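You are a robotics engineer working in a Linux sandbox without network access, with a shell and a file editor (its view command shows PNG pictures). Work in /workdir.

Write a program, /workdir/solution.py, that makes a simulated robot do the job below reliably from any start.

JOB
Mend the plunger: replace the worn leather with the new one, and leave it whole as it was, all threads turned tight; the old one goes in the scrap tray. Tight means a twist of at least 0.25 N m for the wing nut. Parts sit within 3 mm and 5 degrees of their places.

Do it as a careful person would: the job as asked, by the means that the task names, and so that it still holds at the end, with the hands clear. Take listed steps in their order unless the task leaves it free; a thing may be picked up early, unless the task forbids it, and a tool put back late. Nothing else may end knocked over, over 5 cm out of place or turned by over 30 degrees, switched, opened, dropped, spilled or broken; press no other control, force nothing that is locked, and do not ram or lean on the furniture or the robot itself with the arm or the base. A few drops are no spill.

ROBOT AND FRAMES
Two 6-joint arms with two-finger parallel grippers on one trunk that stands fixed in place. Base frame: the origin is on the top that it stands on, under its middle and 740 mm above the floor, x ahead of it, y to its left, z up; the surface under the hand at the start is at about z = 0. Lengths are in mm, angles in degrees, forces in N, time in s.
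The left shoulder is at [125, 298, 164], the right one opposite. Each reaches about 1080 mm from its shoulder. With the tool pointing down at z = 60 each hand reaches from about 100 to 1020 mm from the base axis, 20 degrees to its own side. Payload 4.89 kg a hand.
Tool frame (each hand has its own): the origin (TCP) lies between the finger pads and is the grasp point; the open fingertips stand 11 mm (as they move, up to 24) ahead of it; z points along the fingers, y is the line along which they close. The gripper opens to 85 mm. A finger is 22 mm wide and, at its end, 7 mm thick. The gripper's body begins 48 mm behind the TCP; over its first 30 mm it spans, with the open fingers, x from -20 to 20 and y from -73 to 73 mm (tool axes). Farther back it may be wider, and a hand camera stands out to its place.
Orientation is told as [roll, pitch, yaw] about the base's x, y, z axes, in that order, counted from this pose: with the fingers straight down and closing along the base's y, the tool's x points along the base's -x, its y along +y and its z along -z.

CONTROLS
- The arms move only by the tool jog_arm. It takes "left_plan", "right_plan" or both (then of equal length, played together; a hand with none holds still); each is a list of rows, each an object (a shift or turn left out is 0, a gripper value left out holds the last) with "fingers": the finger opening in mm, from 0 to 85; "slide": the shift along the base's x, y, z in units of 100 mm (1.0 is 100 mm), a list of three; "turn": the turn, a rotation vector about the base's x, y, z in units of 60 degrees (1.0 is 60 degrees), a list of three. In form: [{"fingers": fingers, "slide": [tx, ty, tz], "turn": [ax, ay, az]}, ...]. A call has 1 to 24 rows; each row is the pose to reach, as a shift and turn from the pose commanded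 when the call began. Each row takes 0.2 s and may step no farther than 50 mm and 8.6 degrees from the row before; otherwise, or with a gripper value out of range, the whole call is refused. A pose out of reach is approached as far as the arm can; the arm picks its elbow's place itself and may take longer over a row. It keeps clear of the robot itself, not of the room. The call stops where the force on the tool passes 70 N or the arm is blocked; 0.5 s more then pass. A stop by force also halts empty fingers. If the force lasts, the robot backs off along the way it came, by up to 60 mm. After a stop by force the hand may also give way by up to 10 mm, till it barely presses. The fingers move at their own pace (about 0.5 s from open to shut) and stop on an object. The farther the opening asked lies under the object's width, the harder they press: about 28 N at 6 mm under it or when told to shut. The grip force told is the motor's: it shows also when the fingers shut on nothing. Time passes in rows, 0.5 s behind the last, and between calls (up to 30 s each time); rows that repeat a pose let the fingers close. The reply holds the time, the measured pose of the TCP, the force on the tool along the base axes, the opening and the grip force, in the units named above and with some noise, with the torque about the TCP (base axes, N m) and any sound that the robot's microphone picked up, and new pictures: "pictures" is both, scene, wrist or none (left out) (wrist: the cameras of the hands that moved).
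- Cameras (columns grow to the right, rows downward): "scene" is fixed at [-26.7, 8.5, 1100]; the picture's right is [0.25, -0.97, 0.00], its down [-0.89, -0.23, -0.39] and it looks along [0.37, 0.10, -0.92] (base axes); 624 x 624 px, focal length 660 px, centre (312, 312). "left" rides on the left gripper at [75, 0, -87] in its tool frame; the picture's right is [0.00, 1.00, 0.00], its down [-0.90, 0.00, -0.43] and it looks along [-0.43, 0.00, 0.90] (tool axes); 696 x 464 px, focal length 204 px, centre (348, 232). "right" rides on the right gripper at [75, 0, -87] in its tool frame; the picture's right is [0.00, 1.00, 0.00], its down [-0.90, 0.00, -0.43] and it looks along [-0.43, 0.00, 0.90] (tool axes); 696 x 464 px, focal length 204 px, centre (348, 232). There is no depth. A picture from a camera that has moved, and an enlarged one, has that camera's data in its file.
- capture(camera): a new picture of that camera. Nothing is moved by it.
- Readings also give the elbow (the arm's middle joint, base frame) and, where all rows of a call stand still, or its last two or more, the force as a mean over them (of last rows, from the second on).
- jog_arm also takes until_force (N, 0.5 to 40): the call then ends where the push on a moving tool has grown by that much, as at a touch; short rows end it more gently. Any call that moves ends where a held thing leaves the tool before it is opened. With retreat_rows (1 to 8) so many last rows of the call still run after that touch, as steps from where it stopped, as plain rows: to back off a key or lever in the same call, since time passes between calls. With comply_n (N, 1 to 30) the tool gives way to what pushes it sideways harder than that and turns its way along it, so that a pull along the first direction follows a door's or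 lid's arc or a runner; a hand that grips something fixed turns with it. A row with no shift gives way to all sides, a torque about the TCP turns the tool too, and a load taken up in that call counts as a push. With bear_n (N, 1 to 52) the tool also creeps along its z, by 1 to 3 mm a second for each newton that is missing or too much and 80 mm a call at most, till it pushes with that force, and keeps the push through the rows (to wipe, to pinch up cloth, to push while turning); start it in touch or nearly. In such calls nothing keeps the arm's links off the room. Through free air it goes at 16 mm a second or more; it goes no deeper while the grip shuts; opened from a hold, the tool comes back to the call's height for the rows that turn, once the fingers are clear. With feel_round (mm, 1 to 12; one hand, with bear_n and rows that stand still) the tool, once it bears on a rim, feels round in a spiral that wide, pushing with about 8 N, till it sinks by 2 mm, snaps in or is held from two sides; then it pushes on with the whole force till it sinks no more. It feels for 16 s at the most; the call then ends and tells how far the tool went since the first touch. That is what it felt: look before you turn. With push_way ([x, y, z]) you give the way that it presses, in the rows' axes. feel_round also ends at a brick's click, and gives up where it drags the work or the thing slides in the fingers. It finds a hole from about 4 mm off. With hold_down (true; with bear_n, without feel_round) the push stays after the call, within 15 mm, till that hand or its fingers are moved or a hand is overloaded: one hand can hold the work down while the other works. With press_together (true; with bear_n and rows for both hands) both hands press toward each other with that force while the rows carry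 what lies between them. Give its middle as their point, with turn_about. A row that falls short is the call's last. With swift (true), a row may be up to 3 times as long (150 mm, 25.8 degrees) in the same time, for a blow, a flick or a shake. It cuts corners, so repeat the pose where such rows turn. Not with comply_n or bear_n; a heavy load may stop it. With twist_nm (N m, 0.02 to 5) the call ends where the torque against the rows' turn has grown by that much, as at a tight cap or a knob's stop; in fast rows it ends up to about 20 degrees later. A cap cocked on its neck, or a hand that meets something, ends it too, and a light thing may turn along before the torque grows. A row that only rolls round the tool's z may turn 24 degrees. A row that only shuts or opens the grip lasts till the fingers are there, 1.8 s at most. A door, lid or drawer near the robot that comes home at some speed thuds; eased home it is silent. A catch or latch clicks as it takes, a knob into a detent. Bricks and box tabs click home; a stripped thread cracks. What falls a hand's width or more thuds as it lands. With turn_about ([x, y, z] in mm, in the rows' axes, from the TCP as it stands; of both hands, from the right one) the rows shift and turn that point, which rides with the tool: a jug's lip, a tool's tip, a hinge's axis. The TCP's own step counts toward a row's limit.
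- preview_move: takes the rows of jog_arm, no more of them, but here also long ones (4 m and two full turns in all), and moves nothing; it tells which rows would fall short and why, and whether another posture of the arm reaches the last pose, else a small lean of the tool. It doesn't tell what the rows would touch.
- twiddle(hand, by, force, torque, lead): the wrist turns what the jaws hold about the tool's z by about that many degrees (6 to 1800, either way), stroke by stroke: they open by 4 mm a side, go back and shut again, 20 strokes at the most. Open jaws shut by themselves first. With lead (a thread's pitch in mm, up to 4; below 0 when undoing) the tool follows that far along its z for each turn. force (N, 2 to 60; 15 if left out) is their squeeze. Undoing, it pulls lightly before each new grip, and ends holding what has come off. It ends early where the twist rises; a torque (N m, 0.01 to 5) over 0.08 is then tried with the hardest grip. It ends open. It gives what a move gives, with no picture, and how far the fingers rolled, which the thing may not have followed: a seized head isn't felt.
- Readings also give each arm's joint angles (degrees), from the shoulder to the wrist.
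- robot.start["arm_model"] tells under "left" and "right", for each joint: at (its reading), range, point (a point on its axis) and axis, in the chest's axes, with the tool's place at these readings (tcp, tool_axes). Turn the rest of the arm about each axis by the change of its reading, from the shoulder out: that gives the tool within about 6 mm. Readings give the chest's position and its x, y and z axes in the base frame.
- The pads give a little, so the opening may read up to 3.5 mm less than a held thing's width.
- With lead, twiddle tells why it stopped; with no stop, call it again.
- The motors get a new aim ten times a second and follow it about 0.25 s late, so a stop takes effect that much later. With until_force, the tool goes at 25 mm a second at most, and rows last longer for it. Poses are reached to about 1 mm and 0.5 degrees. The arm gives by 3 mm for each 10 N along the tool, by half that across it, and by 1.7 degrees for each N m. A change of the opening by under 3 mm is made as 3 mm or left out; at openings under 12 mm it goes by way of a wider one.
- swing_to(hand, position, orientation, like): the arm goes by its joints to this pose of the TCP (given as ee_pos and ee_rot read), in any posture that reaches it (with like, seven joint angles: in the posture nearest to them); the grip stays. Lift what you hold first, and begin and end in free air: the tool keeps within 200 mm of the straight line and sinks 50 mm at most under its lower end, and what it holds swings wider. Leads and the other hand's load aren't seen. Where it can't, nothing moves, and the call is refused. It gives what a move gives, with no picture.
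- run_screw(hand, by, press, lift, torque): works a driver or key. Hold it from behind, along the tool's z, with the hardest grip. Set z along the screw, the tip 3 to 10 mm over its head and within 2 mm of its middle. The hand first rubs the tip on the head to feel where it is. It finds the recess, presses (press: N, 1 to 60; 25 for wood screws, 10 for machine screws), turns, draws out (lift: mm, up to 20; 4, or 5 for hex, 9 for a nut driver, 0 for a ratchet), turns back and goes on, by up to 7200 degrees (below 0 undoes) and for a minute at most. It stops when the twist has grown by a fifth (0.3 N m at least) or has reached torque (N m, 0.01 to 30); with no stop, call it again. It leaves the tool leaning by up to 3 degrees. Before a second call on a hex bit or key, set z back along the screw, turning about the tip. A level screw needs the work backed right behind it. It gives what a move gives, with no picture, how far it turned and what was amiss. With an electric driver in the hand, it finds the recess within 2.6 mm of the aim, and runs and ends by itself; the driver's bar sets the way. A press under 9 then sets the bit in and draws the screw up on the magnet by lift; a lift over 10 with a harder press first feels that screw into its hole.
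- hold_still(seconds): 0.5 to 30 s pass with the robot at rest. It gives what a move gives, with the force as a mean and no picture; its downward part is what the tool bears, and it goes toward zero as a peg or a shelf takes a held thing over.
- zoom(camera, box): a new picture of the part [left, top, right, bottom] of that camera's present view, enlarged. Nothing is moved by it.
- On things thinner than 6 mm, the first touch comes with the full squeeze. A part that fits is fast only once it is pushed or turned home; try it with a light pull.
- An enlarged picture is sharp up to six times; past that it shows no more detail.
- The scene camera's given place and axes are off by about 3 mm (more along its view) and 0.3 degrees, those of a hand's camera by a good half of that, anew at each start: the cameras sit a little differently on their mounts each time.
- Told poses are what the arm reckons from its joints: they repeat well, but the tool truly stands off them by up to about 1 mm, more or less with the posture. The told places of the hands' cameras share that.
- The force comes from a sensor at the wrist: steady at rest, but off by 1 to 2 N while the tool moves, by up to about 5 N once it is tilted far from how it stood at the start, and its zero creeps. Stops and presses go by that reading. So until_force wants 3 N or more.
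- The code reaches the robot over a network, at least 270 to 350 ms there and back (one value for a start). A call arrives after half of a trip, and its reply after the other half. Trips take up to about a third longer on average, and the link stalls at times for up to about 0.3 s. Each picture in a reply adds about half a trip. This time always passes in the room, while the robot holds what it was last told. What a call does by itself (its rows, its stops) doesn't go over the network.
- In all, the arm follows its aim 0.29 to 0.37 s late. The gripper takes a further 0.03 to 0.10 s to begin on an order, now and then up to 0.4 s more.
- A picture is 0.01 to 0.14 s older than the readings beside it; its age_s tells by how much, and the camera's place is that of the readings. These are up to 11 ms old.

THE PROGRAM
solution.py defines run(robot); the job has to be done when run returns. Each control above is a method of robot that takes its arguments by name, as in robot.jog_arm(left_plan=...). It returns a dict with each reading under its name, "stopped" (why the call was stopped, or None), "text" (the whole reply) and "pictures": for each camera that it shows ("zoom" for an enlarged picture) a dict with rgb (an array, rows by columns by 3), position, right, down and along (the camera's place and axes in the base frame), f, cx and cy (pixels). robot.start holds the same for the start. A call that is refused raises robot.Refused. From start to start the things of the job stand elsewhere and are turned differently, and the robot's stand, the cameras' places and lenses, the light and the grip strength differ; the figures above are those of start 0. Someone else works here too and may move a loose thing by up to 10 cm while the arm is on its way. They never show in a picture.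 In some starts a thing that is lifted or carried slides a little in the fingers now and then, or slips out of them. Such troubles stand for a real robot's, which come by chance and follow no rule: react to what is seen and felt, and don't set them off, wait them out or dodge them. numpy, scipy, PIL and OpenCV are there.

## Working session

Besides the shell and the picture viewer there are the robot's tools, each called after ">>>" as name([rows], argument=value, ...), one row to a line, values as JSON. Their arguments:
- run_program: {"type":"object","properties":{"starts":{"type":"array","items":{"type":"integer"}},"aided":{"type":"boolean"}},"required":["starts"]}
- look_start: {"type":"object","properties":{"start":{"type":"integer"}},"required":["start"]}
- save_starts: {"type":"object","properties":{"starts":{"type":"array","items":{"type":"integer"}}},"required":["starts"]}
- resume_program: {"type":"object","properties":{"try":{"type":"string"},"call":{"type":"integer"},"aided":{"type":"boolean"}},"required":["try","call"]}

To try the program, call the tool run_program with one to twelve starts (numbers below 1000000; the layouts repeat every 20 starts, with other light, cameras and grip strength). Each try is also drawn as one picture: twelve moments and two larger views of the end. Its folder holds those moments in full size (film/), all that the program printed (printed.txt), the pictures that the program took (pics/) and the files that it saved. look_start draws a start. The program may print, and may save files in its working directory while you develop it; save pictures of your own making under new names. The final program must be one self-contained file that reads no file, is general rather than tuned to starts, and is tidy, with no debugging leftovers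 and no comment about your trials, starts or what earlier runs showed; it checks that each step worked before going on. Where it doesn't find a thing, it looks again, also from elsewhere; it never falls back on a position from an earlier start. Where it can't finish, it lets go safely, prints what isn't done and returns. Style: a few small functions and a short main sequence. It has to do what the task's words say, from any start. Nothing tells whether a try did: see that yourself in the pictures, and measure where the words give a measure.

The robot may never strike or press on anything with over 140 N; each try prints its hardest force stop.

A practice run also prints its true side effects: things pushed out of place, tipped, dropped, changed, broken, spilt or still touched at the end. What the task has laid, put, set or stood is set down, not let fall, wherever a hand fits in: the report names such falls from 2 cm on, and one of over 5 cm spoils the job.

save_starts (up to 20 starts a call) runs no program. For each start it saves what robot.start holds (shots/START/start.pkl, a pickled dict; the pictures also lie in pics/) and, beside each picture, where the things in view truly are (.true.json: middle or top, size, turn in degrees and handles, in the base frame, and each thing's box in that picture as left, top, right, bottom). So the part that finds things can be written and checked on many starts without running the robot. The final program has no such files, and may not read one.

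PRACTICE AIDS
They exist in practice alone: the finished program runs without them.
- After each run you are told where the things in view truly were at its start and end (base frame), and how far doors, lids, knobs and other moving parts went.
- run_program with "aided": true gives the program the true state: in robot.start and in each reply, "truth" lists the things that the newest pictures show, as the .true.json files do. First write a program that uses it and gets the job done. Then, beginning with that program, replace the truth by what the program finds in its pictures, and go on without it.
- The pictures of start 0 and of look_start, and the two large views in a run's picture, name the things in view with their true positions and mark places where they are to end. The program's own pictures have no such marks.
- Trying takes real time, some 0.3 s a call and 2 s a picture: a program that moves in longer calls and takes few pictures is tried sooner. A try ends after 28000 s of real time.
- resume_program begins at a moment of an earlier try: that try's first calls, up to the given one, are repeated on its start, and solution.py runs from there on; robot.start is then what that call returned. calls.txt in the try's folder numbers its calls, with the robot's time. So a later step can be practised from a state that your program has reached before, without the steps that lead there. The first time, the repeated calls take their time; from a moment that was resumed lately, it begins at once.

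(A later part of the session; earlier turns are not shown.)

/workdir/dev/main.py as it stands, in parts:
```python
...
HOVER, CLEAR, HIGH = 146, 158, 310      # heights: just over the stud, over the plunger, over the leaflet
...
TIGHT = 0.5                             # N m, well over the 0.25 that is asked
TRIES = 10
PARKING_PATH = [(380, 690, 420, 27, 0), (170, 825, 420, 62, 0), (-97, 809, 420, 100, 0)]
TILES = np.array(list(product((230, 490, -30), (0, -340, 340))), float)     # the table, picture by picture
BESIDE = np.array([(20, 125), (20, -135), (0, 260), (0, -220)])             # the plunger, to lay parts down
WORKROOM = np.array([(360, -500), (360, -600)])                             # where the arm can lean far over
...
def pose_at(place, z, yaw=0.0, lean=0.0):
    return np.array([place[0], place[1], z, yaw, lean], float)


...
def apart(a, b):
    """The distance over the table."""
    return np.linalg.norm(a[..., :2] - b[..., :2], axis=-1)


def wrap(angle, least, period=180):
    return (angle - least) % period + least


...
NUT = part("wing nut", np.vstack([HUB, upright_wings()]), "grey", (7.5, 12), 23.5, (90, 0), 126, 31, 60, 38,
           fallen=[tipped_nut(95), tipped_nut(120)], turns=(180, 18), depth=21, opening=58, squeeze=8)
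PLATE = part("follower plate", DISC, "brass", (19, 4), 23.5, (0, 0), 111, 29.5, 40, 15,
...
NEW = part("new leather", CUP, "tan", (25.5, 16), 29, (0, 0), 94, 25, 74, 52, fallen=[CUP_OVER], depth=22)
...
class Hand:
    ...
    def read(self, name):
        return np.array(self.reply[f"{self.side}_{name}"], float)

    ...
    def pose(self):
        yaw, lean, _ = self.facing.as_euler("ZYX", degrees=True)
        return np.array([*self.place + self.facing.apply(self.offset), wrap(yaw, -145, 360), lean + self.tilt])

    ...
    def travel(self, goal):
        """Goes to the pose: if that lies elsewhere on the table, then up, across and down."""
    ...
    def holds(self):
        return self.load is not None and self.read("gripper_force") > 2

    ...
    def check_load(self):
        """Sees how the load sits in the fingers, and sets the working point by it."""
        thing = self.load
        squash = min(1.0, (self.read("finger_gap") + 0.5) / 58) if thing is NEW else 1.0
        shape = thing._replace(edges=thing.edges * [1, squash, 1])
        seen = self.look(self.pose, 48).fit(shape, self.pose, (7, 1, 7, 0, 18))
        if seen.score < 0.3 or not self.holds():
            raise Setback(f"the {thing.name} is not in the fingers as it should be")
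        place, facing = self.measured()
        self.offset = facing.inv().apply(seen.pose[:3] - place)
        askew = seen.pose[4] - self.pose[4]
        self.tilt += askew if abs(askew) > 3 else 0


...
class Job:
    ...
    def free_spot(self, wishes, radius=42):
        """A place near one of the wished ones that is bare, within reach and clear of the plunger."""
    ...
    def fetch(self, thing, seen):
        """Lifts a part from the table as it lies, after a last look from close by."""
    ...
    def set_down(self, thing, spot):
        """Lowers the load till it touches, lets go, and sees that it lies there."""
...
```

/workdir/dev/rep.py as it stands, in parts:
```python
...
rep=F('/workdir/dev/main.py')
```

```bash
cd /workdir; sed -n 400,800p dev/main.py; cat dev/mk.sh dev/dbg.py dev/inj.py dev/T.sh dev/rep.py
```

```text
    def confirm(self, thing, guess, height=0):
        seen = self.hand.inspect(thing, guess, height)
        if not seen:
            raise Setback(f"the {thing.name} is not where it should be")
        self.last_seen[thing.name] = seen.pose
        return seen

    def on_stud(self, thing):
        """The part's pose on the plunger, or None if it isn't there."""
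        self.hand.travel(pose_at(self.axis, CLEAR))
        guess = pose_at(self.axis, thing.seat + 5)
        seen = self.hand.look(guess, 48).locate(thing, guess, 0 if thing is NUT else 1, 7, 0.33)
        return seen and seen.pose

    def in_tray(self):
        return apart(self.find(WORN, TRAY_FLOOR).pose, self.find(TRAY).pose) < 40

    def free_spot(self, wishes, radius=42):
        """A place near one of the wished ones that is bare, within reach and clear of the plunger."""
        for wish in wishes:
            wish = pose_at(wish, 0)
            self.vantage(wish)
            spots = wish + grid((90, 40, 0, 0, 0), (5, 5, 1, 1, 1))
            spots = spots[np.abs(spots[:, 1] - self.axis[1]) >= 115]
            room = self.hand.look(wish, 128 + radius).room(spots[:, :3])
            best = np.argmax(np.minimum(room, radius + 10) - 0.05 * apart(spots, wish))
            if room[best] >= radius and self.hand.reaches(spots[best]):
                return spots[best]
        raise Setback("there is no free place on the table")

    # Taking up and setting down

    def choose_grip(self, shape, pose):
        """Prepares a grip for a part on the table that has room, is in reach and is new; returns its yaw."""
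        lying_nut = shape.turns[1] > 0
        spacing = 180 if shape is NUT else 90 if lying_nut else 30
        ways = np.array(list(product(np.arange(wrap(pose[3], -110, spacing), 151, spacing), (0, 15, 25, 35))))
        facings = turn(np.pad(ways, ((0, 0), (3, 0))))
        fingers = facings.apply([0, max(shape.opening / 2, shape.radius) + 14, 0])
        view = self.hand.look(pose, 120)
        room = np.minimum(view.room(pose[:3] + fingers), view.room(pose[:3] - fingers))
        clearance = apart(HAND_BULK @ facings.inv().as_matrix() + pose[:3], self.axis).min(1)
        between_wings = lying_nut * np.abs(np.cos(np.radians(ways[:, 0] - pose[3])))     # a finger may wedge there
        keys = [(shape.name, round(yaw / 30), lean) for yaw, lean in ways]
        cost = (np.maximum(16 - room, 0) + np.maximum(42 - clearance, 0) + np.abs(ways) @ [1 / 60, 1 / 3]
                + 12 * between_wings + [4 * self.grips_tried[key] for key in keys])
        for best in np.argsort(cost):
            yaw, lean = ways[best]
            self.hand.prepare(shape, lean)
            if self.hand.reaches(pose_at(pose, 0, yaw)):
                self.grips_tried[keys[best]] += 1
                return yaw
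        raise Setback(f"the {shape.name} is out of reach")

    def grasp(self, shape, pose):
        """Lowers the open fingers around the part and closes them."""
        hand = self.hand
        hand.grip(shape.opening)
        hand.travel(above(pose, 32))
        if not hand.move(pose, 4, until_force=10) and hand.pose[2] > pose[2] + 11:
            raise Setback(f"something is in the way of the fingers at the {shape.name}")
        hand.grip(shape.squeeze)

    def lift(self, shape, z):
        self.hand.load = shape
        self.hand.feel_to(z)
        if not self.hand.holds():
            raise Setback(f"the {shape.name} is not in the fingers")

    def fetch(self, thing, seen):
        """Lifts a part from the table as it lies, after a last look from close by."""
        hand = self.hand
        hand.grip(seen.shape.opening)
        yaw = self.choose_grip(seen.shape, seen.pose)
        hand.travel(pose_at(seen.pose, CLEAR, yaw))
        hand.feel_to(40)
        shape, pose, _ = self.confirm(thing, pose_at(seen.pose, 4), 7)
        if (shape is thing) != (seen.shape is thing):
            raise Setback(f"the {thing.name} does not lie as it seemed to")
        if thing is NUT:
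            yaw += wrap(pose[3] - yaw, -45, 90)
        self.grasp(shape, pose_at(pose, pose[2] if shape is thing and pose[2] > 2.5 else 0, yaw))
        self.lift(shape, 64)

    def set_down(self, thing, spot):
        """Lowers the load till it touches, lets go, and sees that it lies there."""
        hand = self.hand
        hand.travel(above(spot, 36))
        hand.move(above(spot, -14), 2, until_force=3)
        if hand.pose[2] > spot[2] + 11:
            raise Setback(f"something is in the way under the {thing.name}")
        hand.let_go(hand.load.opening)
        hand.move(above(spot, 60), 15)
        return self.confirm(thing, spot)

    def stand_up(self, thing, seen):
        """Takes a fallen part to where the hand can lean far over, and there turns it back onto its underside."""
        hand = self.hand
        if apart(seen.pose, WORKROOM).min() > 100:
            spot = self.free_spot(WORKROOM, 75)
            self.fetch(thing, seen)
            hand.travel(pose_at(self.axis + [0, -100], CLEAR, hand.pose[3]))
            seen = self.set_down(thing, pose_at(spot, 0, -35))
        if seen.shape is thing:
            return
        hand.prepare(seen.shape, 0 if thing is NUT else -35)
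        self.grasp(seen.shape, pose_at(seen.pose, 0, wrap(seen.pose[3] - 90, -140, 360) if thing is NUT else 90))
        hand.offset, hand.tilt = -14 * UP, 0.0
        self.lift(seen.shape, 45)
        for yaw, lean in ((hand.pose[3], 0), (-90, 0), (-90, 72)):
            hand.move(pose_at(seen.pose, 45, yaw, lean))
        hand.move(above(hand.pose, -37), 2, until_force=3)
        if thing is not NUT:        # a round part rolls on in the fingers as its rim is drawn over the table
            hand.move(hand.pose - [0, 25, 0, 0, 0], 1.2, bear_n=8, push_way=[0, 0, -1])
        hand.let_go(seen.shape.opening)
        hand.move(above(hand.pose, 50), 10)
        hand.move(hand.pose * [1, 1, 1, 1, 0])

    def pick_up(self, thing):
        """Finds a part on the table and lifts it, upright if it is to go on the plunger."""
        for _ in range(3):
            seen = self.find(thing)
            if seen.shape is thing or thing is WORN:
                return self.fetch(thing, seen)
            self.stand_up(thing, seen)
        raise Setback(f"the {thing.name} has fallen over")

    # Work at the plunger

    def half_turns(self, nut, end):
        """Turns the nut by its wing tips, toward the yaw 180 (off) or 0 (on), till it resists.

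        Yields after each stroke, with the nut still in the grip.
        """
        hand = self.hand
        hand.prepare(NUT)
        hand.grip(NUT.opening)
        z, yaw = nut[2], wrap(nut[3], 0)
        hand.move(pose_at(self.axis, CLEAR, yaw))
        for _ in range(18):
            hand.move(pose_at(self.axis, z, yaw), 10, 20)
            z += PITCH * (end - yaw) / 360
            gripped = hand.grip(NUT.squeeze) >= 44
            if not gripped or not hand.move(pose_at(self.axis, z + (end > 0), end), degrees=10, twist_nm=0.13):
                break
            yield
            hand.grip(NUT.opening)
            yaw = 180 - end
        hand.let_go(NUT.opening)

    def grip_hub(self, nut, least_yaw):
        """Grips the nut across its hub, so that the fingers' edges can bear on the wings."""
        hand = self.hand
        hand.grip(NUT.opening)
        yaw = wrap(nut[3] + 90, least_yaw)
        hand.move(pose_at(self.axis, CLEAR, yaw))
        hand.move(pose_at(self.axis, nut[2] - 2, yaw), 10)
        hand.grip(8)

    def unscrew(self, nut):
        """Loosens the nut and turns it off, till a light pull lifts it."""
        hand = self.hand
        self.grip_hub(nut, -80)
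        hand.move(hand.pose + [0, 0, 0.3, 90, 0])
        hand.let_go(NUT.opening)
        for _ in self.half_turns(self.seated(NUT, 12), 180):
            if hand.move(above(hand.pose, 7), 1, until_force=5):
                return
        raise Setback("the wing nut did not come off")

    def free_plate(self):
        """Raises the gripped plate a little; if the leather clings to it, twists it loose on the plunger."""
        hand, seated = self.hand, self.hand.pose
        guess = pose_at(self.axis, WORN.seat + 4)
        for press in (5, 8, 12, 12):
            hand.move(above(seated, 9), 3)
            if hand.look(guess, 48).fit(WORN, guess, (0, 0, 7, 0, 0)).pose[2] < guess[2]:
                return
            hand.move(seated, 3)
            for twist in (0, 15, -15, 0):
                hand.move(seated + [0, 0, -press, twist, 0], 2, 4)
        raise Setback("the leather clings to the follower plate")

    def take(self, thing):
        """Takes the part into the hand, from the plunger or from the table."""
        pose = self.on_stud(thing)
        if pose is None:
            return self.pick_up(thing)
        self.last_seen[thing.name] = pose
        if thing is NUT:
            self.unscrew(pose)
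        else:
            self.hand.prepare(thing)
            self.grasp(thing, pose)
        if thing is PLATE:
            self.free_plate()
        self.lift(thing, CLEAR)

    def lower_onto_stud(self, yaw, force):
        hand = self.hand
        hand.travel(pose_at(self.axis, CLEAR, hand.pose[3]))
        hand.roll(yaw)
        for _ in range(2):
            hand.check_load()
            hand.move(pose_at(self.axis, HOVER, yaw), 10)
        hand.move(pose_at(self.axis, hand.load.seat - 5, yaw), 1.5, until_force=force)

    def catch_thread(self):
        """Gives the nut half a turn under a light push; True if it then holds against a pull."""
        hand = self.hand
        hand.move(pose_at(self.axis, hand.pose[2], hand.pose[3] - 168), bear_n=5, push_way=[0, 0, -1])
        resting = hand.pose
        if hand.move(above(resting, 8), 1, until_force=9):
            return False
        hand.move(resting)
        return True

    # The steps

    def clear_left_arm(self):
        left = Hand(self.robot, "left")
        for pose in PARKING_PATH:
            left.move(np.array(pose, float))

    def survey(self):
        """Finds the plunger's axis; two opposite views of it also tell how the camera sits on its mount."""
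        hand = self.hand
        hand.grip(NUT.opening)
        guess, seen = self.find(PLUNGER, PLUNGER.seat).pose, []
        for yaw in (180, 0):
            hand.travel(pose_at(guess, CLEAR, yaw))
            seen.append(self.confirm(PLUNGER, guess, 5).pose)
        middle = np.mean(seen, axis=0)
        self.axis = middle[:2]
        hand.mount += [*self.axis - seen[1][:2], PLUNGER.seat - middle[2]]

    def lay_aside(self, thing):
        spot = self.free_spot(self.axis + BESIDE)
        if self.on_stud(thing) is None:
            self.find(thing)
        else:
            self.take(thing)
            self.hand.roll(0)
            self.set_down(thing, spot)

    def scrap(self):
        tray = self.find(TRAY).pose
        if self.on_stud(WORN) is not None or not self.in_tray():
            self.take(WORN)
            self.hand.travel(pose_at(tray[:2] + [10, 0], 70))
            self.set_down(WORN, pose_at(self.confirm(TRAY, tray).pose, TRAY_FLOOR))

    def put_on(self, thing):
        """Puts the part on the plunger: a leather or the plate down on its seat, the nut into the thread."""
        hand = self.hand
        pose = self.on_stud(thing)
        if pose is not None and (thing is NUT or pose[2] < thing.seat + 2):
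            return
        self.take(thing)
        for force in (4, 6, 9):
            self.lower_onto_stud(180 if thing is NUT else hand.pose[3], force)
            if self.catch_thread() if thing is NUT else hand.pose[2] < thing.seat + 3:
                break
        else:
            raise Setback(f"the {thing.name} does not go onto the stud")
        hand.let_go(thing.opening)
        pose = self.on_stud(thing)
        if pose is None or thing is not NUT and pose[2] > thing.seat + 2:
            raise Setback(f"the {thing.name} does not sit on the plunger")

    def run_down(self):
        """Turns the nut down the thread till it meets the plate."""
        self.put_on(NUT)
        before = self.seated(NUT, 12)
        for _ in self.half_turns(before, 0):
            pass
        after = self.seated(NUT, 12)
        if after[2] > NUT.seat + 1.5:
            if after[2] > before[2] - 0.5:
                self.take(NUT)
            raise Setback("the wing nut did not run down the thread")

    def seated(self, thing, within=2.5):
        """The pose of a part that has to be on the plunger, within so many mm of its seat."""
        pose = self.on_stud(thing)
        if pose is None or abs(pose[2] - thing.seat) > within:
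            raise Setback(f"the {thing.name} is not in its place")
        return pose

    def tighten(self):
        """Turns the nut on by small steps, till the wrist feels the twist twice running."""
        hand = self.hand
        self.grip_hub(self.seated(NUT), 15)
        hand.move(hand.pose - [0, 0, 0, 70, 0], degrees=2.5, twist_nm=0.2)
        before = 0
        while hand.pose[3] > -100:
            twist = hand.read("torque")[2]
            if min(before, twist) >= TIGHT:
                hand.move(hand.pose + [0, 0, 0, 2, 0])
                return hand.let_go(NUT.opening)
            hand.move(hand.pose - [0, 0, 0, np.clip(6 * (TIGHT - twist), 0.5, 2), 0])
            before = twist
        raise Setback("the wing nut did not come tight")

    def check_work(self):
        for thing in (NEW, PLATE, NUT):
            self.seated(thing)
        if not self.in_tray():
            self.scrap()

    def recover(self):
        """Ends with an empty hand, well over the table; what it still carries is set down first."""
        hand = self.hand
        with suppress(Setback, self.robot.Refused):
            if hand.holds():
                self.set_down(hand.load, self.free_spot(self.axis + BESIDE))
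        with suppress(Setback, self.robot.Refused):
            if hand.holds():
                hand.move(above(hand.pose, -8 - hand.pose[2]), 4, until_force=3)
            hand.let_go(min(hand.read("finger_gap") + 14, 85))
            hand.feel_to(max(CLEAR, hand.pose[2]))

    def persist(self, step, *things):
        """Tries a step till it has worked. Returns None then, else what went wrong last."""
        for _ in range(TRIES):
            try:
                step(*things)
                return None
            except (Setback, self.robot.Refused) as setback:
                trouble = setback
                self.recover()
        return trouble


def run(robot):
    job = Job(robot)
    steps = [("clear the left arm away", job.clear_left_arm),
             ("find the plunger", job.survey),
             ("take off the wing nut", job.lay_aside, NUT),
             ("take off the follower plate", job.lay_aside, PLATE),
             ("put the worn leather in the scrap tray", job.scrap),
             ("put on the new leather", job.put_on, NEW),
             ("put on the follower plate", job.put_on, PLATE),
             ("screw on the wing nut", job.run_down),
             ("turn the wing nut tight", job.tighten),
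             ("check the work", job.check_work)]
    for done, (_, *step) in enumerate(steps):
        trouble = job.persist(*step)
        if trouble:
            print(f"Stopped, as {trouble}. Not done: " + "; ".join(what for what, *_ in steps[done:]) + ".")
            return
    print("The plunger is mended.")
#!/bin/sh
cat /workdir/dev/main.py /workdir/dev/dbg.py $1 > /workdir/solution.py


# ======================= development only
import json as _json, time as _time
np.set_printoptions(precision=1, suppress=True, linewidth=220)
_T = {}; _LOG = []; _N = [0]
def _w(*a):
    with open('trace.txt', 'a') as f: print(*a, file=f)
class _Spy:
    def __init__(s, r): s.r = r; s.start = r.start; s.Refused = r.Refused
    def __getattr__(s, k):
        def call(**kw):
            _N[0] += 1
            try: r = getattr(s.r, k)(**kw)
            except s.r.Refused as e: _w(_N[0], 'REFUSED', k, str(e)[:200]); print('REFUSED', str(e)[:150]); raise
            if k == 'jog_arm':
                h = 'right' if 'right_plan' in kw else 'left'; rows = kw[h + '_plan']
                o = {a: b for a, b in kw.items() if 'plan' not in a}
                if 'fingers' in rows[0]: o['f'] = rows[0]['fingers']
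                ex = [l[:90] for l in r['text'].split('\n') if not l.startswith(('time', 'left_', 'right_', 'chest', 'right joints', 'left joints', 'head'))]
                _w(f"{_N[0]} t={r['time']} n={len(rows)} {o or ''} p={r[h+'_ee_pos']} r={r[h+'_ee_rot']} F={r[h+'_ft_force']} Tz={r[h+'_torque'][2]} gap={r[h+'_finger_gap']} g={r[h+'_gripper_force']}".replace(', ', ','), *ex)
                s.last = r
            if k == 'zoom':
                _T.clear(); _T.update({a['name']: a for a in r.get('truth', [])}); q = s.__dict__.get('last', s.start); _LOG.append(dict(call=_N[0], truth=dict(_T), rot=q['right_ee_rot'], pos=q['right_ee_pos'], gap=q['right_finger_gap']))
                _json.dump(_LOG, open('log.json', 'w'))
            if k == 'preview_move': _w(_N[0], 'preview', r['text'][:100].replace('\n', ' '))
            return r
        return call
_fit = View.fit
def _fitw(s, thing, guess, reach):
    R = _fit(s, thing, guess, reach); _, p, sc = R
    t = _T.get('follower plate' if thing.name == 'plunger' else thing.name)
    _w(f"{_N[0]} pic{len(_LOG)} SEE {thing.name} {'HELD ' if reach[4] and not reach[3] else ''}{'(fallen) ' if thing.seat and thing.depth and not thing.fallen else ''}{p} s={sc:.2f} c={s.colour_share(thing, p[None])[0]:.2f}", *(['true', t.get('centre'), t.get('yaw'), 'tilt', t.get('tilt')] if t else []))
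    return R
View.fit = _fitw
_init = Setback.__init__
def _sinit(s, m): _init(s, m); _w('SETBACK', m); print(_N[0], m.replace('the ','').replace('is not where it should be','gone').replace('INJECTED','INJ')[:50], end='; ')
Setback.__init__ = _sinit
_per = Job.persist
def _persist(s, step, *things):
    _w('STEP', step.__name__, *[t.name for t in things], 'axis', s.axis, 'mount', s.hand.mount, 'grey', s.hand.grey)
    return _per(s, step, *things)
Job.persist = _persist
_run = run
def run(robot): _run(_Spy(robot))

# fault injection: open the fingers in mid-carry
_jog = Hand.jog; _INJ = dict(rng=None); _AX = [None]
def _jogi(s, poses, **guard):
    if _INJ['rng'] is None:
        g = _INJ['rng'] = np.random.default_rng(int(abs(s.robot.start['right_ee_pos'][1]) * 10))
        _INJ['left'] = {NUT.name: [int(g.integers(0, 34))], PLATE.name: [int(g.integers(0, 30))], WORN.name: [int(g.integers(0, 20))], NEW.name: [int(g.integers(0, 12))]}
    left = _INJ['left'][s.load.name] if s.load else None
    if left and 'bear_n' not in guard and 'until_force' not in guard and not (apart(s.pose, _AX[0]) < 3 and apart(poses[-1], _AX[0]) < 3):
        if left[0] < len(poses):
            rows, (place, facing) = s.plan(poses[:left[0] + 1]); key = f'{s.side}_plan'
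            rows[key][-1]['fingers'] = float(min(s.read('finger_gap') + 14, 85)); rows[key] += [rows[key][-1]] * 2
            if len(rows[key]) <= 24:
                s.reply = s.robot.jog_arm(**rows); s.place, s.facing = s.measured(); left.pop(0)
                raise Setback(f'INJECTED {s.load.name[:5]} at {(s.pose[:3] - [*_AX[0], 0]).round()}')
        else: left[0] -= len(poses)
    return _jog(s, poses, **guard)
Hand.jog = _jogi
_per2 = Job.persist
def _persist2(s, *a): _AX[0] = s.axis; return _per2(s, *a)
Job.persist = _persist2
#!/bin/sh
sh /workdir/dev/tr.sh $1 $2 $3 220 | grep -v preview | sed 's/ Tz=[-0-9.]*//; s/ t=[0-9.]*//; s/\.0\b//g; s/  */ /g; s/until_force/uf/' | cut -c1-${4:-150}
class F:
    def __init__(s,p): s.p=p; s.s=open(p).read()
    def __call__(s,a,b):
        assert s.s.count(a)==1,(s.s.count(a),a); s.s=s.s.replace(a,b); open(s.p,'w').write(s.s)
rep=F('/workdir/dev/main.py')
```

```bash
cd /workdir; ls runs; ls runs/040 | head -20; for r in runs/03[2-9]* runs/040*; do for t in $(find $r -name trace.txt); do echo "$t nut: $(grep 'wing nut HELD' $t | sed 's/.* s=\([0-9.]*\).*/\1/' | tr '\n' ' ') | new: $(grep 'new leather HELD' $t | sed 's/.* s=\([0-9.]*\).*/\1/' | tr '\n' ' ') | plate: $(grep 'follower plate HELD' $t | sed 's/.* s=\([0-9.]*\).*/\1/' | tr '\n' ' ')"; done; done
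```

```text
002_start15
002_start4
003_start15
004_start15
005_start15
006_start15
007_start15
008_start15
009_start5
010_start15
011_start17
011_start33
012_start0
012_start5
013_start1
013_start2
013_start3
013_start4
013_start5
013_start6
013_start7
013_start8
014_start1
014_start10
014_start2
014_start4
014_start5
014_start6
014_start8
014_start9
015_start2
016_start2
017_start2
018_start10
019_start13
019_start19
019_start2
020_start11
020_start12
020_start13
020_start14
020_start2
020_start6
021_start13
022_start20
022_start21
022_start22
022_start23
022_start24
022_start25
022_start26
022_start27
022_start28
022_start29
022_start30
022_start31
023_start31
024_start31
025_start31
026_start31
027_start31
028_start31
029_start40
029_start41
029_start42
029_start43
029_start44
029_start45
029_start46
029_start47
029_start48
029_start49
029_start50
029_start51
030_start29
031_start40
031_start42
032_start40
032_start42
033_start45
034_start45
035_start52
035_start53
035_start54
035_start55
035_start56
035_start57
035_start58
035_start59
036_start58
037_start58
038_start58
039_start58
040_start60
040_start61
040_start62
040_start63
040_start64
040_start65
040_start66
040_start67
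runs/032_start40/trace.txt nut: 0.77 0.74  | new: 0.98 0.98  | plate: 0.81 0.83 
runs/032_start42/trace.txt nut: 0.68 0.66  | new: 0.93 0.93  | plate: 0.80 0.81 
runs/033_start45/trace.txt nut:  | new:  | plate: 
runs/034_start45/trace.txt nut:  | new:  | plate: 
runs/035_start52/trace.txt nut: 0.76 0.72  | new: 0.92 0.92  | plate: 0.82 0.85 
runs/035_start53/trace.txt nut: 0.69 0.73  | new: 1.02 1.01  | plate: 
runs/035_start54/trace.txt nut: 0.79 0.75  | new: 0.89 0.93  | plate: 0.77 0.80 
runs/035_start55/trace.txt nut: 0.70 0.69  | new: 0.89 0.91  | plate: 0.81 0.84 
runs/035_start56/trace.txt nut: 0.76 0.76  | new: 0.95 0.98 0.97 0.97  | plate: 0.78 0.80 
runs/035_start57/trace.txt nut: 0.77 0.76  | new: 0.96 0.99  | plate: 0.86 0.87 
runs/035_start58/trace.txt nut: 0.75 0.71  | new: 0.85 0.83  | plate: 0.71 0.72 
runs/035_start59/trace.txt nut: 0.76 0.75  | new: 0.94 0.95  | plate: 0.81 0.81 
runs/040_start60/trace.txt nut: 0.47 0.49 0.39 0.41 0.41 0.41  | new: 0.96 0.96  | plate: 0.81 0.81 
runs/040_start61/trace.txt nut:  | new: 0.93 0.92  | plate: 0.82 0.84 
runs/040_start62/trace.txt nut: 0.72 0.71  | new: 0.99 0.99  | plate: 0.87 0.88 
runs/040_start63/trace.txt nut: 0.75 0.78  | new: 0.90 0.90  | plate: 0.80 0.80 
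runs/040_start64/trace.txt nut: 0.40 0.42 0.38 0.42 0.37 0.34 0.68 0.66  | new: 0.43 0.45 0.45 0.48 0.53 0.53 0.54 0.58 0.52 0.49 0.52 0.55 0.54 0.52 0.55 0.50 0.51 0.50 0.52 0.53  | plate: 0.75 0.71 0.76 0.78 
runs/040_start65/trace.txt nut: 0.74 0.75  | new: 0.93 0.93  | plate: 0.69 0.69 
runs/040_start66/trace.txt nut: 0.71 0.71  | new: 0.99 0.98  | plate: 0.77 0.79 
runs/040_start67/trace.txt nut: 0.75 0.70  | new: 0.90 0.89  | plate: 0.79 0.78 ls: cannot access 'runs/040': No such file or directory
```

```bash
cd /workdir; grep -n "new leather\|SETBACK\|STEP" runs/040_start64/trace.txt | cut -c1-170 | head -70; cat runs/040_start64/printed.txt | head -20
```

```text
1:STEP clear_left_arm axis None mount [-74.5  -1.4  86.9] grey None
5:STEP survey axis None mount [-74.5  -1.4  86.9] grey None
17:STEP lay_aside wing nut axis [ 304.8 -150.2] mount [-75.3  -1.   88.2] grey [110. 120. 122.]
106:SETBACK a part slipped out of the fingers
125:STEP lay_aside follower plate axis [ 304.8 -150.2] mount [-75.3  -1.   88.2] grey [110. 120. 122.]
146:SETBACK a part slipped out of the fingers
166:SETBACK INJECTED follo at [-35. 120.  53.]
182:STEP scrap axis [ 304.8 -150.2] mount [-75.3  -1.   88.2] grey [110. 120. 122.]
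197:SETBACK INJECTED worn  at [ -5. 103. 158.]
259:STEP put_on new leather axis [ 304.8 -150.2] mount [-75.3  -1.   88.2] grey [110. 120. 122.]
262:254 pic52 SEE new leather [ 305.6 -150.4  106.9    0.     0. ] s=0.25 c=0.00 true [154.0, -163.0, 9.0] 83.0 tilt 0
263:255 pic53 SEE new leather [ 305.6 -150.4  107.     0.     0. ] s=0.25 c=0.00 true [154.0, -163.0, 9.0] 83.0 tilt 0
267:260 pic55 SEE new leather [ 153.1 -162.     0.     0.     0. ] s=1.07 c=1.00 true [154.0, -163.0, 9.0] 83.0 tilt 0
268:260 pic55 SEE new leather (fallen) [ 150.5 -165.8    0.     0.     0. ] s=0.43 c=0.58 true [154.0, -163.0, 9.0] 83.0 tilt 0
270:262 pic56 SEE new leather [ 153.4 -162.3    0.     0.     0. ] s=1.09 c=1.00 true [154.0, -163.0, 9.0] 83.0 tilt 0
271:262 pic56 SEE new leather (fallen) [ 153.  -162.2    0.     0.     0. ] s=0.47 c=1.00 true [154.0, -163.0, 9.0] 83.0 tilt 0
279:271 pic58 SEE new leather [ 154.1 -162.9   -0.1    0.     0. ] s=1.04 c=1.00 true [154.0, -163.0, 9.0] 83.0 tilt 0
280:271 pic58 SEE new leather (fallen) [ 163.4 -162.9   -4.7    0.     0. ] s=0.32 c=0.58 true [154.0, -163.0, 9.0] 83.0 tilt 0
288:SETBACK INJECTED new l at [  0.   0. 158.]
291:281 pic59 SEE new leather [ 305.4 -150.7  107.7    0.     0. ] s=0.26 c=0.00 true [233.0, -142.0, 40.0] 79.0 tilt 174
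292:282 pic60 SEE new leather [ 305.8 -150.5  107.2    0.     0. ] s=0.26 c=0.00 true [233.0, -142.0, 40.0] 79.0 tilt 174
295:286 pic62 SEE new leather [ 235.7 -139.9    0.     0.     0. ] s=0.44 c=1.00 true [233.0, -142.0, 40.0] 79.0 tilt 174
296:286 pic62 SEE new leather (fallen) [ 238.  -138.1    0.     0.     0. ] s=0.50 c=1.00 true [233.0, -142.0, 40.0] 79.0 tilt 174
298:288 pic63 SEE new leather [ 232.8 -141.7    0.     0.     0. ] s=0.48 c=1.00 true [233.0, -142.0, 40.0] 79.0 tilt 174
299:288 pic63 SEE new leather (fallen) [ 235.1 -139.5    0.     0.     0. ] s=0.40 c=1.00 true [233.0, -142.0, 40.0] 79.0 tilt 174
306:296 pic65 SEE new leather [ 239.5 -147.3    3.9    0.     0. ] s=0.39 c=0.92 true [233.0, -142.0, 40.0] 79.0 tilt 174
307:296 pic65 SEE new leather (fallen) [ 245.  -151.5    7.6    0.     0. ] s=0.31 c=0.83 true [233.0, -142.0, 40.0] 79.0 tilt 174
308:SETBACK the new leather is not where it should be
313:301 pic66 SEE new leather [ 305.8 -150.5  107.7    0.     0. ] s=0.25 c=0.00 true [233.0, -142.0, 40.0] 79.0 tilt 174
314:302 pic67 SEE new leather [ 305.8 -150.4  107.7    0.     0. ] s=0.27 c=0.00 true [233.0, -142.0, 40.0] 79.0 tilt 174
318:307 pic69 SEE new leather [ 232.8 -140.3    0.     0.     0. ] s=0.52 c=0.92 true [233.0, -142.0, 40.0] 79.0 tilt 174
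319:307 pic69 SEE new leather (fallen) [ 233.6 -138.8    0.     0.     0. ] s=0.44 c=1.00 true [233.0, -142.0, 40.0] 79.0 tilt 174
321:309 pic70 SEE new leather [ 232.4 -141.9    0.     0.     0. ] s=0.49 c=1.00 true [233.0, -142.0, 40.0] 79.0 tilt 174
322:309 pic70 SEE new leather (fallen) [ 233.2 -143.3    0.     0.     0. ] s=0.41 c=1.00 true [233.0, -142.0, 40.0] 79.0 tilt 174
329:317 pic72 SEE new leather [ 234.8 -144.6   11.5    0.     0. ] s=0.40 c=0.92 true [233.0, -142.0, 40.0] 79.0 tilt 174
330:317 pic72 SEE new leather (fallen) [ 243.  -149.6   11.5    0.     0. ] s=0.31 c=0.83 true [233.0, -142.0, 40.0] 79.0 tilt 174
340:327 pic73 SEE new leather HELD [ 303.1 -150.1  163.6  -30.    -2.9] s=0.43 c=0.67 true [303.0, -149.0, 186.0] 78.0 tilt 174
342:329 pic74 SEE new leather HELD [ 307.2 -151.9  143.9  -30.    -7.5] s=0.45 c=0.67 true [304.0, -149.0, 168.0] 78.0 tilt 174
348:335 pic75 SEE new leather HELD [ 310.9 -153.4  157.4  -30.   -19. ] s=0.45 c=0.67 true [305.0, -149.0, 183.0] 78.0 tilt 175
350:337 pic76 SEE new leather HELD [ 300.8 -147.3  149.6  -30.    15.6] s=0.48 c=0.67 true [306.0, -150.0, 173.0] 78.0 tilt 160
356:343 pic77 SEE new leather HELD [ 301.7 -148.1  166.   -30.     5.4] s=0.53 c=0.83 true [305.0, -149.0, 186.0] 76.0 tilt 179
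358:345 pic78 SEE new leather HELD [ 307.2 -151.3  140.2  -30.     3.6] s=0.53 c=0.83 true [306.0, -150.0, 167.0] 76.0 tilt 174
365:352 pic79 SEE new leather [ 307.7 -150.   102.4    0.     0. ] s=0.53 c=1.00 true [304.0, -150.0, 117.0] 73.0 tilt 180
366:SETBACK the new leather does not sit on the plunger
369:355 pic80 SEE new leather [ 307.7 -150.   102.5    0.     0. ] s=0.53 c=1.00 true [304.0, -150.0, 117.0] 73.0 tilt 180
370:356 pic81 SEE new leather [ 307.7 -150.1  102.5    0.     0. ] s=0.54 c=1.00 true [304.0, -150.0, 117.0] 73.0 tilt 180
378:364 pic82 SEE new leather HELD [ 300.1 -150.7  149.3    0.     0.7] s=0.54 c=0.75 true [301.0, -150.0, 171.0] 73.0 tilt 180
380:366 pic83 SEE new leather HELD [ 305.3 -150.7  145.9    0.     0.5] s=0.58 c=0.75 true [306.0, -150.0, 168.0] 73.0 tilt 180
386:372 pic84 SEE new leather [ 307.7 -150.3  104.1    0.     0. ] s=0.34 c=1.00
387:SETBACK the new leather does not sit on the plunger
390:375 pic85 SEE new leather [ 307.6 -150.3  104.     0.     0. ] s=0.38 c=1.00
391:376 pic86 SEE new leather [ 307.6 -150.3  104.     0.     0. ] s=0.38 c=1.00
399:384 pic87 SEE new leather HELD [ 298.3 -150.2  149.4    0.     5.7] s=0.52 c=0.42 true [302.0, -150.0, 170.0] 74.0 tilt 180
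401:386 pic88 SEE new leather HELD [ 305.1 -150.4  146.1    0.    -0.5] s=0.49 c=0.67 true [307.0, -150.0, 166.0] 74.0 tilt 175
406:391 pic89 SEE new leather HELD [ 307.  -150.5  156.8    0.    -2.7] s=0.52 c=0.75 true [307.0, -150.0, 178.0] 74.0 tilt 175
408:393 pic90 SEE new leather HELD [ 308.9 -150.3  143.1    0.    -7.9] s=0.55 c=0.67 true [304.0, -150.0, 168.0] 74.0 tilt 175
414:399 pic91 SEE new leather HELD [ 300.4 -150.6  162.8    0.     5.4] s=0.54 c=0.50 true [304.0, -150.0, 182.0] 78.0 tilt 178
416:401 pic92 SEE new leather HELD [ 306.4 -150.2  144.4    0.    -2.7] s=0.52 c=0.75 true [306.0, -150.0, 166.0] 78.0 tilt 176
422:407 pic93 SEE new leather [ 307.7 -150.1  103.4    0.     0. ] s=0.47 c=1.00 true [305.0, -150.0, 117.0] 79.0 tilt 180
423:SETBACK the new leather does not sit on the plunger
426:410 pic94 SEE new leather [ 307.7 -150.   103.4    0.     0. ] s=0.46 c=1.00 true [305.0, -150.0, 117.0] 79.0 tilt 180
427:411 pic95 SEE new leather [ 307.7 -150.   103.4    0.     0. ] s=0.46 c=1.00 true [305.0, -150.0, 117.0] 79.0 tilt 180
435:419 pic96 SEE new leather HELD [ 297.7 -150.2  152.6    0.     5.7] s=0.55 c=0.25 true [302.0, -150.0, 171.0] 79.0 tilt 180
437:421 pic97 SEE new leather HELD [ 305.2 -150.5  146.     0.    -1.1] s=0.50 c=0.67 true [307.0, -150.0, 166.0] 79.0 tilt 174
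442:426 pic98 SEE new leather HELD [ 303.8 -150.2  158.5    0.     0.7] s=0.51 c=0.75 true [307.0, -150.0, 178.0] 79.0 tilt 175
444:428 pic99 SEE new leather HELD [ 306.4 -150.3  145.     0.    -1.6] s=0.50 c=0.75 true [308.0, -150.0, 165.0] 79.0 tilt 175
449:433 pic100 SEE new leather HELD [ 307.3 -150.4  156.     0.    -4.5] s=0.52 c=0.67 true [306.0, -150.0, 178.0] 79.0 tilt 175
451:435 pic101 SEE new leather HELD [ 303.8 -150.   147.9    0.     1.6] s=0.53 c=0.75 true [306.0, -150.0, 168.0] 79.0 tilt 179
457:441 pic102 SEE new leather [ 305.3 -149.7   94.6    0.     0. ] s=0.35 c=1.00 true [306.0, -150.0, 117.0] 79.0 tilt 180
458:STEP put_on follower plate axis [ 304.8 -150.2] mount [-75.3  -1.   88.2] grey [110. 120. 122.]
104 a part slipped out of fingers; 141 a part slipped out of fingers; 161 INJ follo at [-35. 120.  53.]; 191 INJ worn  at [ -5. 103. 158.]; 278 INJ new l at [  0.   0. 158.]; 296 new leather gone; 352 new leather does not sit on plunger; 372 new leather does not sit on plunger; 407 new leather does not sit on plunger; 508 INJ wing  at [ 24.  94. 158.]; 569 wing nut does not go onto stud; 707 new leather is not in its place; 710 new leather is not in its place; 713 new leather is not in its place; 716 new leather is not in its place; 719 new leather is not in its place; 722 new leather is not in its place; 725 new leather is not in its place; 728 new leather is not in its place; 731 new leather is not in its place; 734 new leather is not in its place; Stopped, as the new leather is not in its place. Not done: check the work.
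```

```bash
cd /workdir; for n in "wing nut" "new leather" "follower plate"; do echo $n; cat runs/022*/trace.txt runs/029*/trace.txt runs/020*/trace.txt runs/031*/trace.txt | grep "$n HELD" | sed 's/.* s=\([0-9.]*\).*/\1/' | sort | tr '\n' ' '; echo; done; grep -m3 HELD runs/029_start44/trace.txt; grep -c . runs/029_start44/trace.txt
```

```text
wing nut
0.49 0.51 0.58 0.60 0.60 0.63 0.63 0.63 0.64 0.64 0.66 0.67 0.67 0.68 0.68 0.68 0.68 0.69 0.69 0.70 0.70 0.70 0.71 0.71 0.72 0.72 0.72 0.73 0.73 0.73 0.74 0.74 0.74 0.74 0.74 0.75 0.76 0.76 0.76 0.76 0.76 0.76 0.76 0.77 0.77 0.77 0.77 0.78 0.78 0.78 0.79 0.80 0.80 
new leather
0.83 0.83 0.84 0.86 0.86 0.87 0.87 0.87 0.90 0.91 0.91 0.92 0.92 0.92 0.92 0.93 0.93 0.93 0.93 0.93 0.93 0.94 0.94 0.95 0.95 0.95 0.96 0.96 0.96 0.97 0.98 0.98 0.98 0.98 0.99 0.99 0.99 0.99 1.00 
follower plate
0.32 0.34 0.69 0.70 0.71 0.71 0.71 0.72 0.72 0.74 0.75 0.75 0.76 0.76 0.76 0.76 0.77 0.77 0.77 0.77 0.77 0.78 0.78 0.78 0.78 0.78 0.78 0.78 0.79 0.79 0.80 0.80 0.80 0.80 0.80 0.81 0.81 0.81 0.81 0.81 0.81 0.81 0.82 0.82 0.82 0.82 0.82 0.82 0.83 0.83 0.83 
103 pic8 SEE wing nut HELD [ 304.8 -150.9  167.4  180.     0.7] s=0.76 c=1.00 true [305.0, -150.0, 181.0] 89.0 tilt 0
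129 pic14 SEE follower plate HELD [ 304.7 -150.2  168.5    0.    -0.4] s=0.75 c=0.67 true [305.0, -149.0, 177.0] -91.0 tilt 0
152 pic19 SEE worn leather HELD [ 304.6 -151.1  170.4    0.    -0.5] s=0.83 c=1.00
181
```

```bash
cd /workdir; cat runs/040_start66/printed.txt | head; cat runs/040_start60/printed.txt | head; cat runs/040_start61/printed.txt | head
```

```text
103 INJ wing  at [ 20. 120. 106.]; 136 INJ follo at [ 65. 114. 141.]; 165 a part slipped out of fingers; 183 INJ worn  at [ -6. 138. 158.]; 269 INJ new l at [-109.  -90.   87.]; 372 something is in way of fingers at wing nut; 402 something is in way of fingers at wing nut; 430 something is in way of fingers at wing nut; 456 something is in way of fingers at wing nut; 485 wing nut is not in fingers; 508 something is in way of fingers at wing nut; 531 something is in way of fingers at wing nut; 555 something is in way of fingers at wing nut; 581 wing nut is not in fingers; The plunger is mended.
125 INJ follo at [-45. 119.  88.]; 163 INJ worn  at [ -9. 229.  92.]; 212 INJ new l at [ 25. -22. 157.]; 393 wing nut does not go onto stud; 399 INJ wing  at [ 58. 122. 310.]; 464 right arm did not get where it was sent; 476 right arm did not get where it was sent; 490 right arm did not get where it was sent; 504 right arm did not get where it was sent; 518 right arm did not get where it was sent; 531 right arm did not get where it was sent; 545 right arm did not get where it was sent; 560 right arm did not get where it was sent; 575 right arm did not get where it was sent; Stopped, as the right arm did not get where it was sent. Not done: screw on the wing nut; turn the wing nut tight; check the work.
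102 INJ wing  at [ 14.  91. 158.]; 155 INJ follo at [ -2.  31. 158.]; 186 INJ worn  at [ -7. 155. 158.]; 298 something is in way of fingers at follower plate; 425 right arm did not get where it was sent; 440 right arm did not get where it was sent; 454 right arm did not get where it was sent; 470 right arm did not get where it was sent; 484 right arm did not get where it was sent; 499 right arm did not get where it was sent; 512 right arm did not get where it was sent; 525 right arm did not get where it was sent; 539 right arm did not get where it was sent; 553 right arm did not get where it was sent; Stopped, as the right arm did not get where it was sent. Not done: screw on the wing nut; turn the wing nut tight; check the work.
```

```bash
cd /workdir; cp dev/main.py dev/main_v2.py; python3 - <<'E'
import sys; sys.path.insert(0,'dev')
from rep import *
rep('''        if apart(seen.pose, WORKROOM).min() > 100:
            spot = self.free_spot(WORKROOM, 75)
            self.fetch(thing, seen)
            hand.travel(pose_at(self.axis + [0, -100], CLEAR, hand.pose[3]))
            seen = self.set_down(thing, pose_at(spot, 0, -35))
        if seen.shape is thing:
''','''        spot = self.free_spot(WORKROOM, 75)
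        self.fetch(thing, seen)
        if hand.pose[1] > self.axis[1] - 100:
            hand.travel(pose_at(self.axis + [0, -100], CLEAR, hand.pose[3]))
        # The nut is gripped anew by its wing tips; it is laid down so that the wrist reaches both grips.
        regrip = wrap(self.last_seen[thing.name][3] - 90 - hand.pose[3], -180, 360) if thing is NUT else 70
        seen = self.set_down(thing, pose_at(spot, 0, -regrip / 2))
        if seen.shape is thing:
''')
rep('''wrap(seen.pose[3] - 90, -140, 360) if thing is NUT else 90))''','''wrap(seen.pose[3] - 90, -180, 360) if thing is NUT else 90))''')
rep('''if seen.score < 0.3 or not self.holds():''','''if seen.score < (0.68 if thing is NEW else 0.52) or not self.holds():''')
rep('''[(20, 125), (20, -135), (0, 260), (0, -220)])   ''','''[(20, -135), (20, 125), (0, -220), (0, 260)])   ''')
rep('''np.minimum(room, radius + 10)''','''np.minimum(room, radius + 25)''')
rep('''depth=21, opening=58, squeeze=8''','''depth=21, opening=56, squeeze=8''')
rep('TRIES = 10','TRIES = 15')
E
grep -n "wrap(yaw, -145" dev/main.py; grep -n "BESIDE =" dev/main.py; sh dev/mk.sh dev/inj.py; python3 -c "import ast;ast.parse(open('solution.py').read())"; tail -30 runs/040_start60/trace.txt | cut -c1-200
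```

```text
256:        return np.array([*self.place + self.facing.apply(self.offset), wrap(yaw, -145, 360), lean + self.tilt])
27:BESIDE = np.array([(20, -135), (20, 125), (0, -220), (0, 260)])             # the plunger, to lay parts down
557 pic152 SEE wing nut [ 351.  -496.3    0.   -52.1    0. ] s=0.17 c=1.00 true [359.0, -499.0, 8.0] 56.0 tilt 120
557 pic152 SEE wing nut (fallen) [ 355.6 -495.7    0.  -112.9   -4.1] s=0.36 c=0.92 true [359.0, -499.0, 8.0] 56.0 tilt 120
557 pic152 SEE wing nut (fallen) [ 361.1 -502.     0.  -123.6    0. ] s=0.61 c=1.00 true [359.0, -499.0, 8.0] 56.0 tilt 120
558 pic153 SEE wing nut [ 362.2 -491.7    0.   -50.9    0. ] s=0.21 c=1.00 true [359.0, -499.0, 8.0] 56.0 tilt 120
558 pic153 SEE wing nut (fallen) [ 355.6 -495.8    0.  -112.9   -3.8] s=0.35 c=0.92 true [359.0, -499.0, 8.0] 56.0 tilt 120
558 pic153 SEE wing nut (fallen) [ 361.1 -502.1    0.  -123.9    0. ] s=0.61 c=1.00 true [359.0, -499.0, 8.0] 56.0 tilt 120
559 t=1131.4 n=2 {'f': 58.0} p=[430.3,-200.6,340.1] r=[-0.1,-0.2,-0.1] F=[-0.1,-0.5,0.5] Tz=0.01 gap=58.5 g=0.2
560 t=1136.2 n=20  p=[365.0,-485.5,339.9] r=[0.3,-0.1,138.3] F=[0.4,0.2,-0.1] Tz=0.03 gap=58.5 g=0.0 right hand out of reach, approached as far as the arm can: row 19 (row 19: joint 6 at its 
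SETBACK the right arm did not get where it was sent
561 t=1137.7 n=2 {'f': 72.5} p=[365.0,-485.4,339.8] r=[0.3,-0.1,138.2] F=[0.5,0.0,0.3] Tz=0.02 gap=72.3 g=0.1
562 t=1139.1 n=2 {'until_force': 12} p=[366.6,-485.0,339.9] r=[0.3,-0.1,138.2] F=[0.4,-0.5,0.3] Tz=0.01 gap=72.3 g=0.1
563 t=1143.8 n=19  p=[255.8,49.6,339.7] r=[0.0,-0.1,-0.2] F=[0.1,-0.5,0.2] Tz=0.01 gap=72.3 g=0.0
564 t=1145.2 n=2  p=[254.7,48.8,339.9] r=[0.0,-0.1,-0.1] F=[0.4,-0.5,0.6] Tz=-0.01 gap=72.3 g=0.0
565 t=1148.0 n=9  p=[254.8,48.3,188.7] r=[0.0,-0.1,-0.1] F=[0.3,-0.3,1.2] Tz=-0.02 gap=72.3 g=0.1
566 t=1149.3 n=2  p=[254.9,49.2,187.8] r=[0.0,-0.1,-0.1] F=[0.5,-0.1,0.7] Tz=0.0 gap=72.3 g=0.0
567 pic154 SEE wing nut [254.9  49.1 127.4 -89.8   0. ] s=0.13 c=0.25 true [359.0, -499.0, 8.0] 56.0 tilt 120
568 pic155 SEE wing nut [254.9  49.1 127.4 -90.    0. ] s=0.13 c=0.25 true [359.0, -499.0, 8.0] 56.0 tilt 120
569 t=1153.0 n=8  p=[254.6,49.0,339.9] r=[0.0,-0.1,-0.1] F=[0.8,-0.8,0.2] Tz=0.01 gap=72.3 g=0.0
570 t=1155.8 n=9  p=[430.2,-199.7,339.8] r=[-0.1,0.2,-0.1] F=[0.2,-0.1,-0.7] Tz=0.01 gap=72.3 g=0.1
572 pic157 SEE wing nut [ 371.1 -483.9    0.    61.     0. ] s=0.26 c=0.75 true [359.0, -499.0, 8.0] 56.0 tilt 120
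572 pic157 SEE wing nut (fallen) [ 355.4 -496.4    0.  -110.    -4.4] s=0.35 c=0.92 true [359.0, -499.0, 8.0] 56.0 tilt 120
572 pic157 SEE wing nut (fallen) [ 361.  -502.4    0.  -123.9   -0.6] s=0.57 c=1.00 true [359.0, -499.0, 8.0] 56.0 tilt 120
573 pic158 SEE wing nut [ 362.4 -492.     0.   -50.9   -0. ] s=0.22 c=1.00 true [359.0, -499.0, 8.0] 56.0 tilt 120
573 pic158 SEE wing nut (fallen) [ 355.5 -496.3    0.  -110.    -5.3] s=0.38 c=0.92 true [359.0, -499.0, 8.0] 56.0 tilt 120
573 pic158 SEE wing nut (fallen) [ 361.1 -502.3    0.  -123.6    0. ] s=0.60 c=1.00 true [359.0, -499.0, 8.0] 56.0 tilt 120
574 t=1161.8 n=2 {'f': 58.0} p=[430.1,-199.5,339.7] r=[-0.2,0.2,-0.1] F=[0.2,0.0,-0.4] Tz=0.01 gap=58.5 g=0.1
575 t=1166.6 n=20  p=[365.9,-484.5,339.5] r=[0.3,0.2,138.3] F=[0.4,-0.6,1.2] Tz=-0.01 gap=58.5 g=0.0 right hand out of reach, approached as far as the arm can: row 19 (row 19: joint 6 at its 
SETBACK the right arm did not get where it was sent
576 t=1168.2 n=2 {'f': 72.5} p=[366.0,-484.5,339.4] r=[0.3,0.2,138.2] F=[0.5,-0.6,0.9] Tz=-0.01 gap=72.3 g=0.1
577 t=1169.5 n=2 {'until_force': 12} p=[366.0,-484.5,339.4] r=[0.3,0.2,138.2] F=[0.3,-0.7,0.6] Tz=-0.02 gap=72.3 g=0.0
```

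```bash
cd /workdir; python3 - <<'E'
import sys; sys.path.insert(0,'dev')
from rep import *
rep('''wrap(seen.pose[3] - 90, -180, 360) if thing is NUT else 90))''','''wrap(seen.pose[3] - 90, -140, 360) if thing is NUT else 90))''')
E
sh dev/mk.sh dev/inj.py
```

```text
(no output)
```

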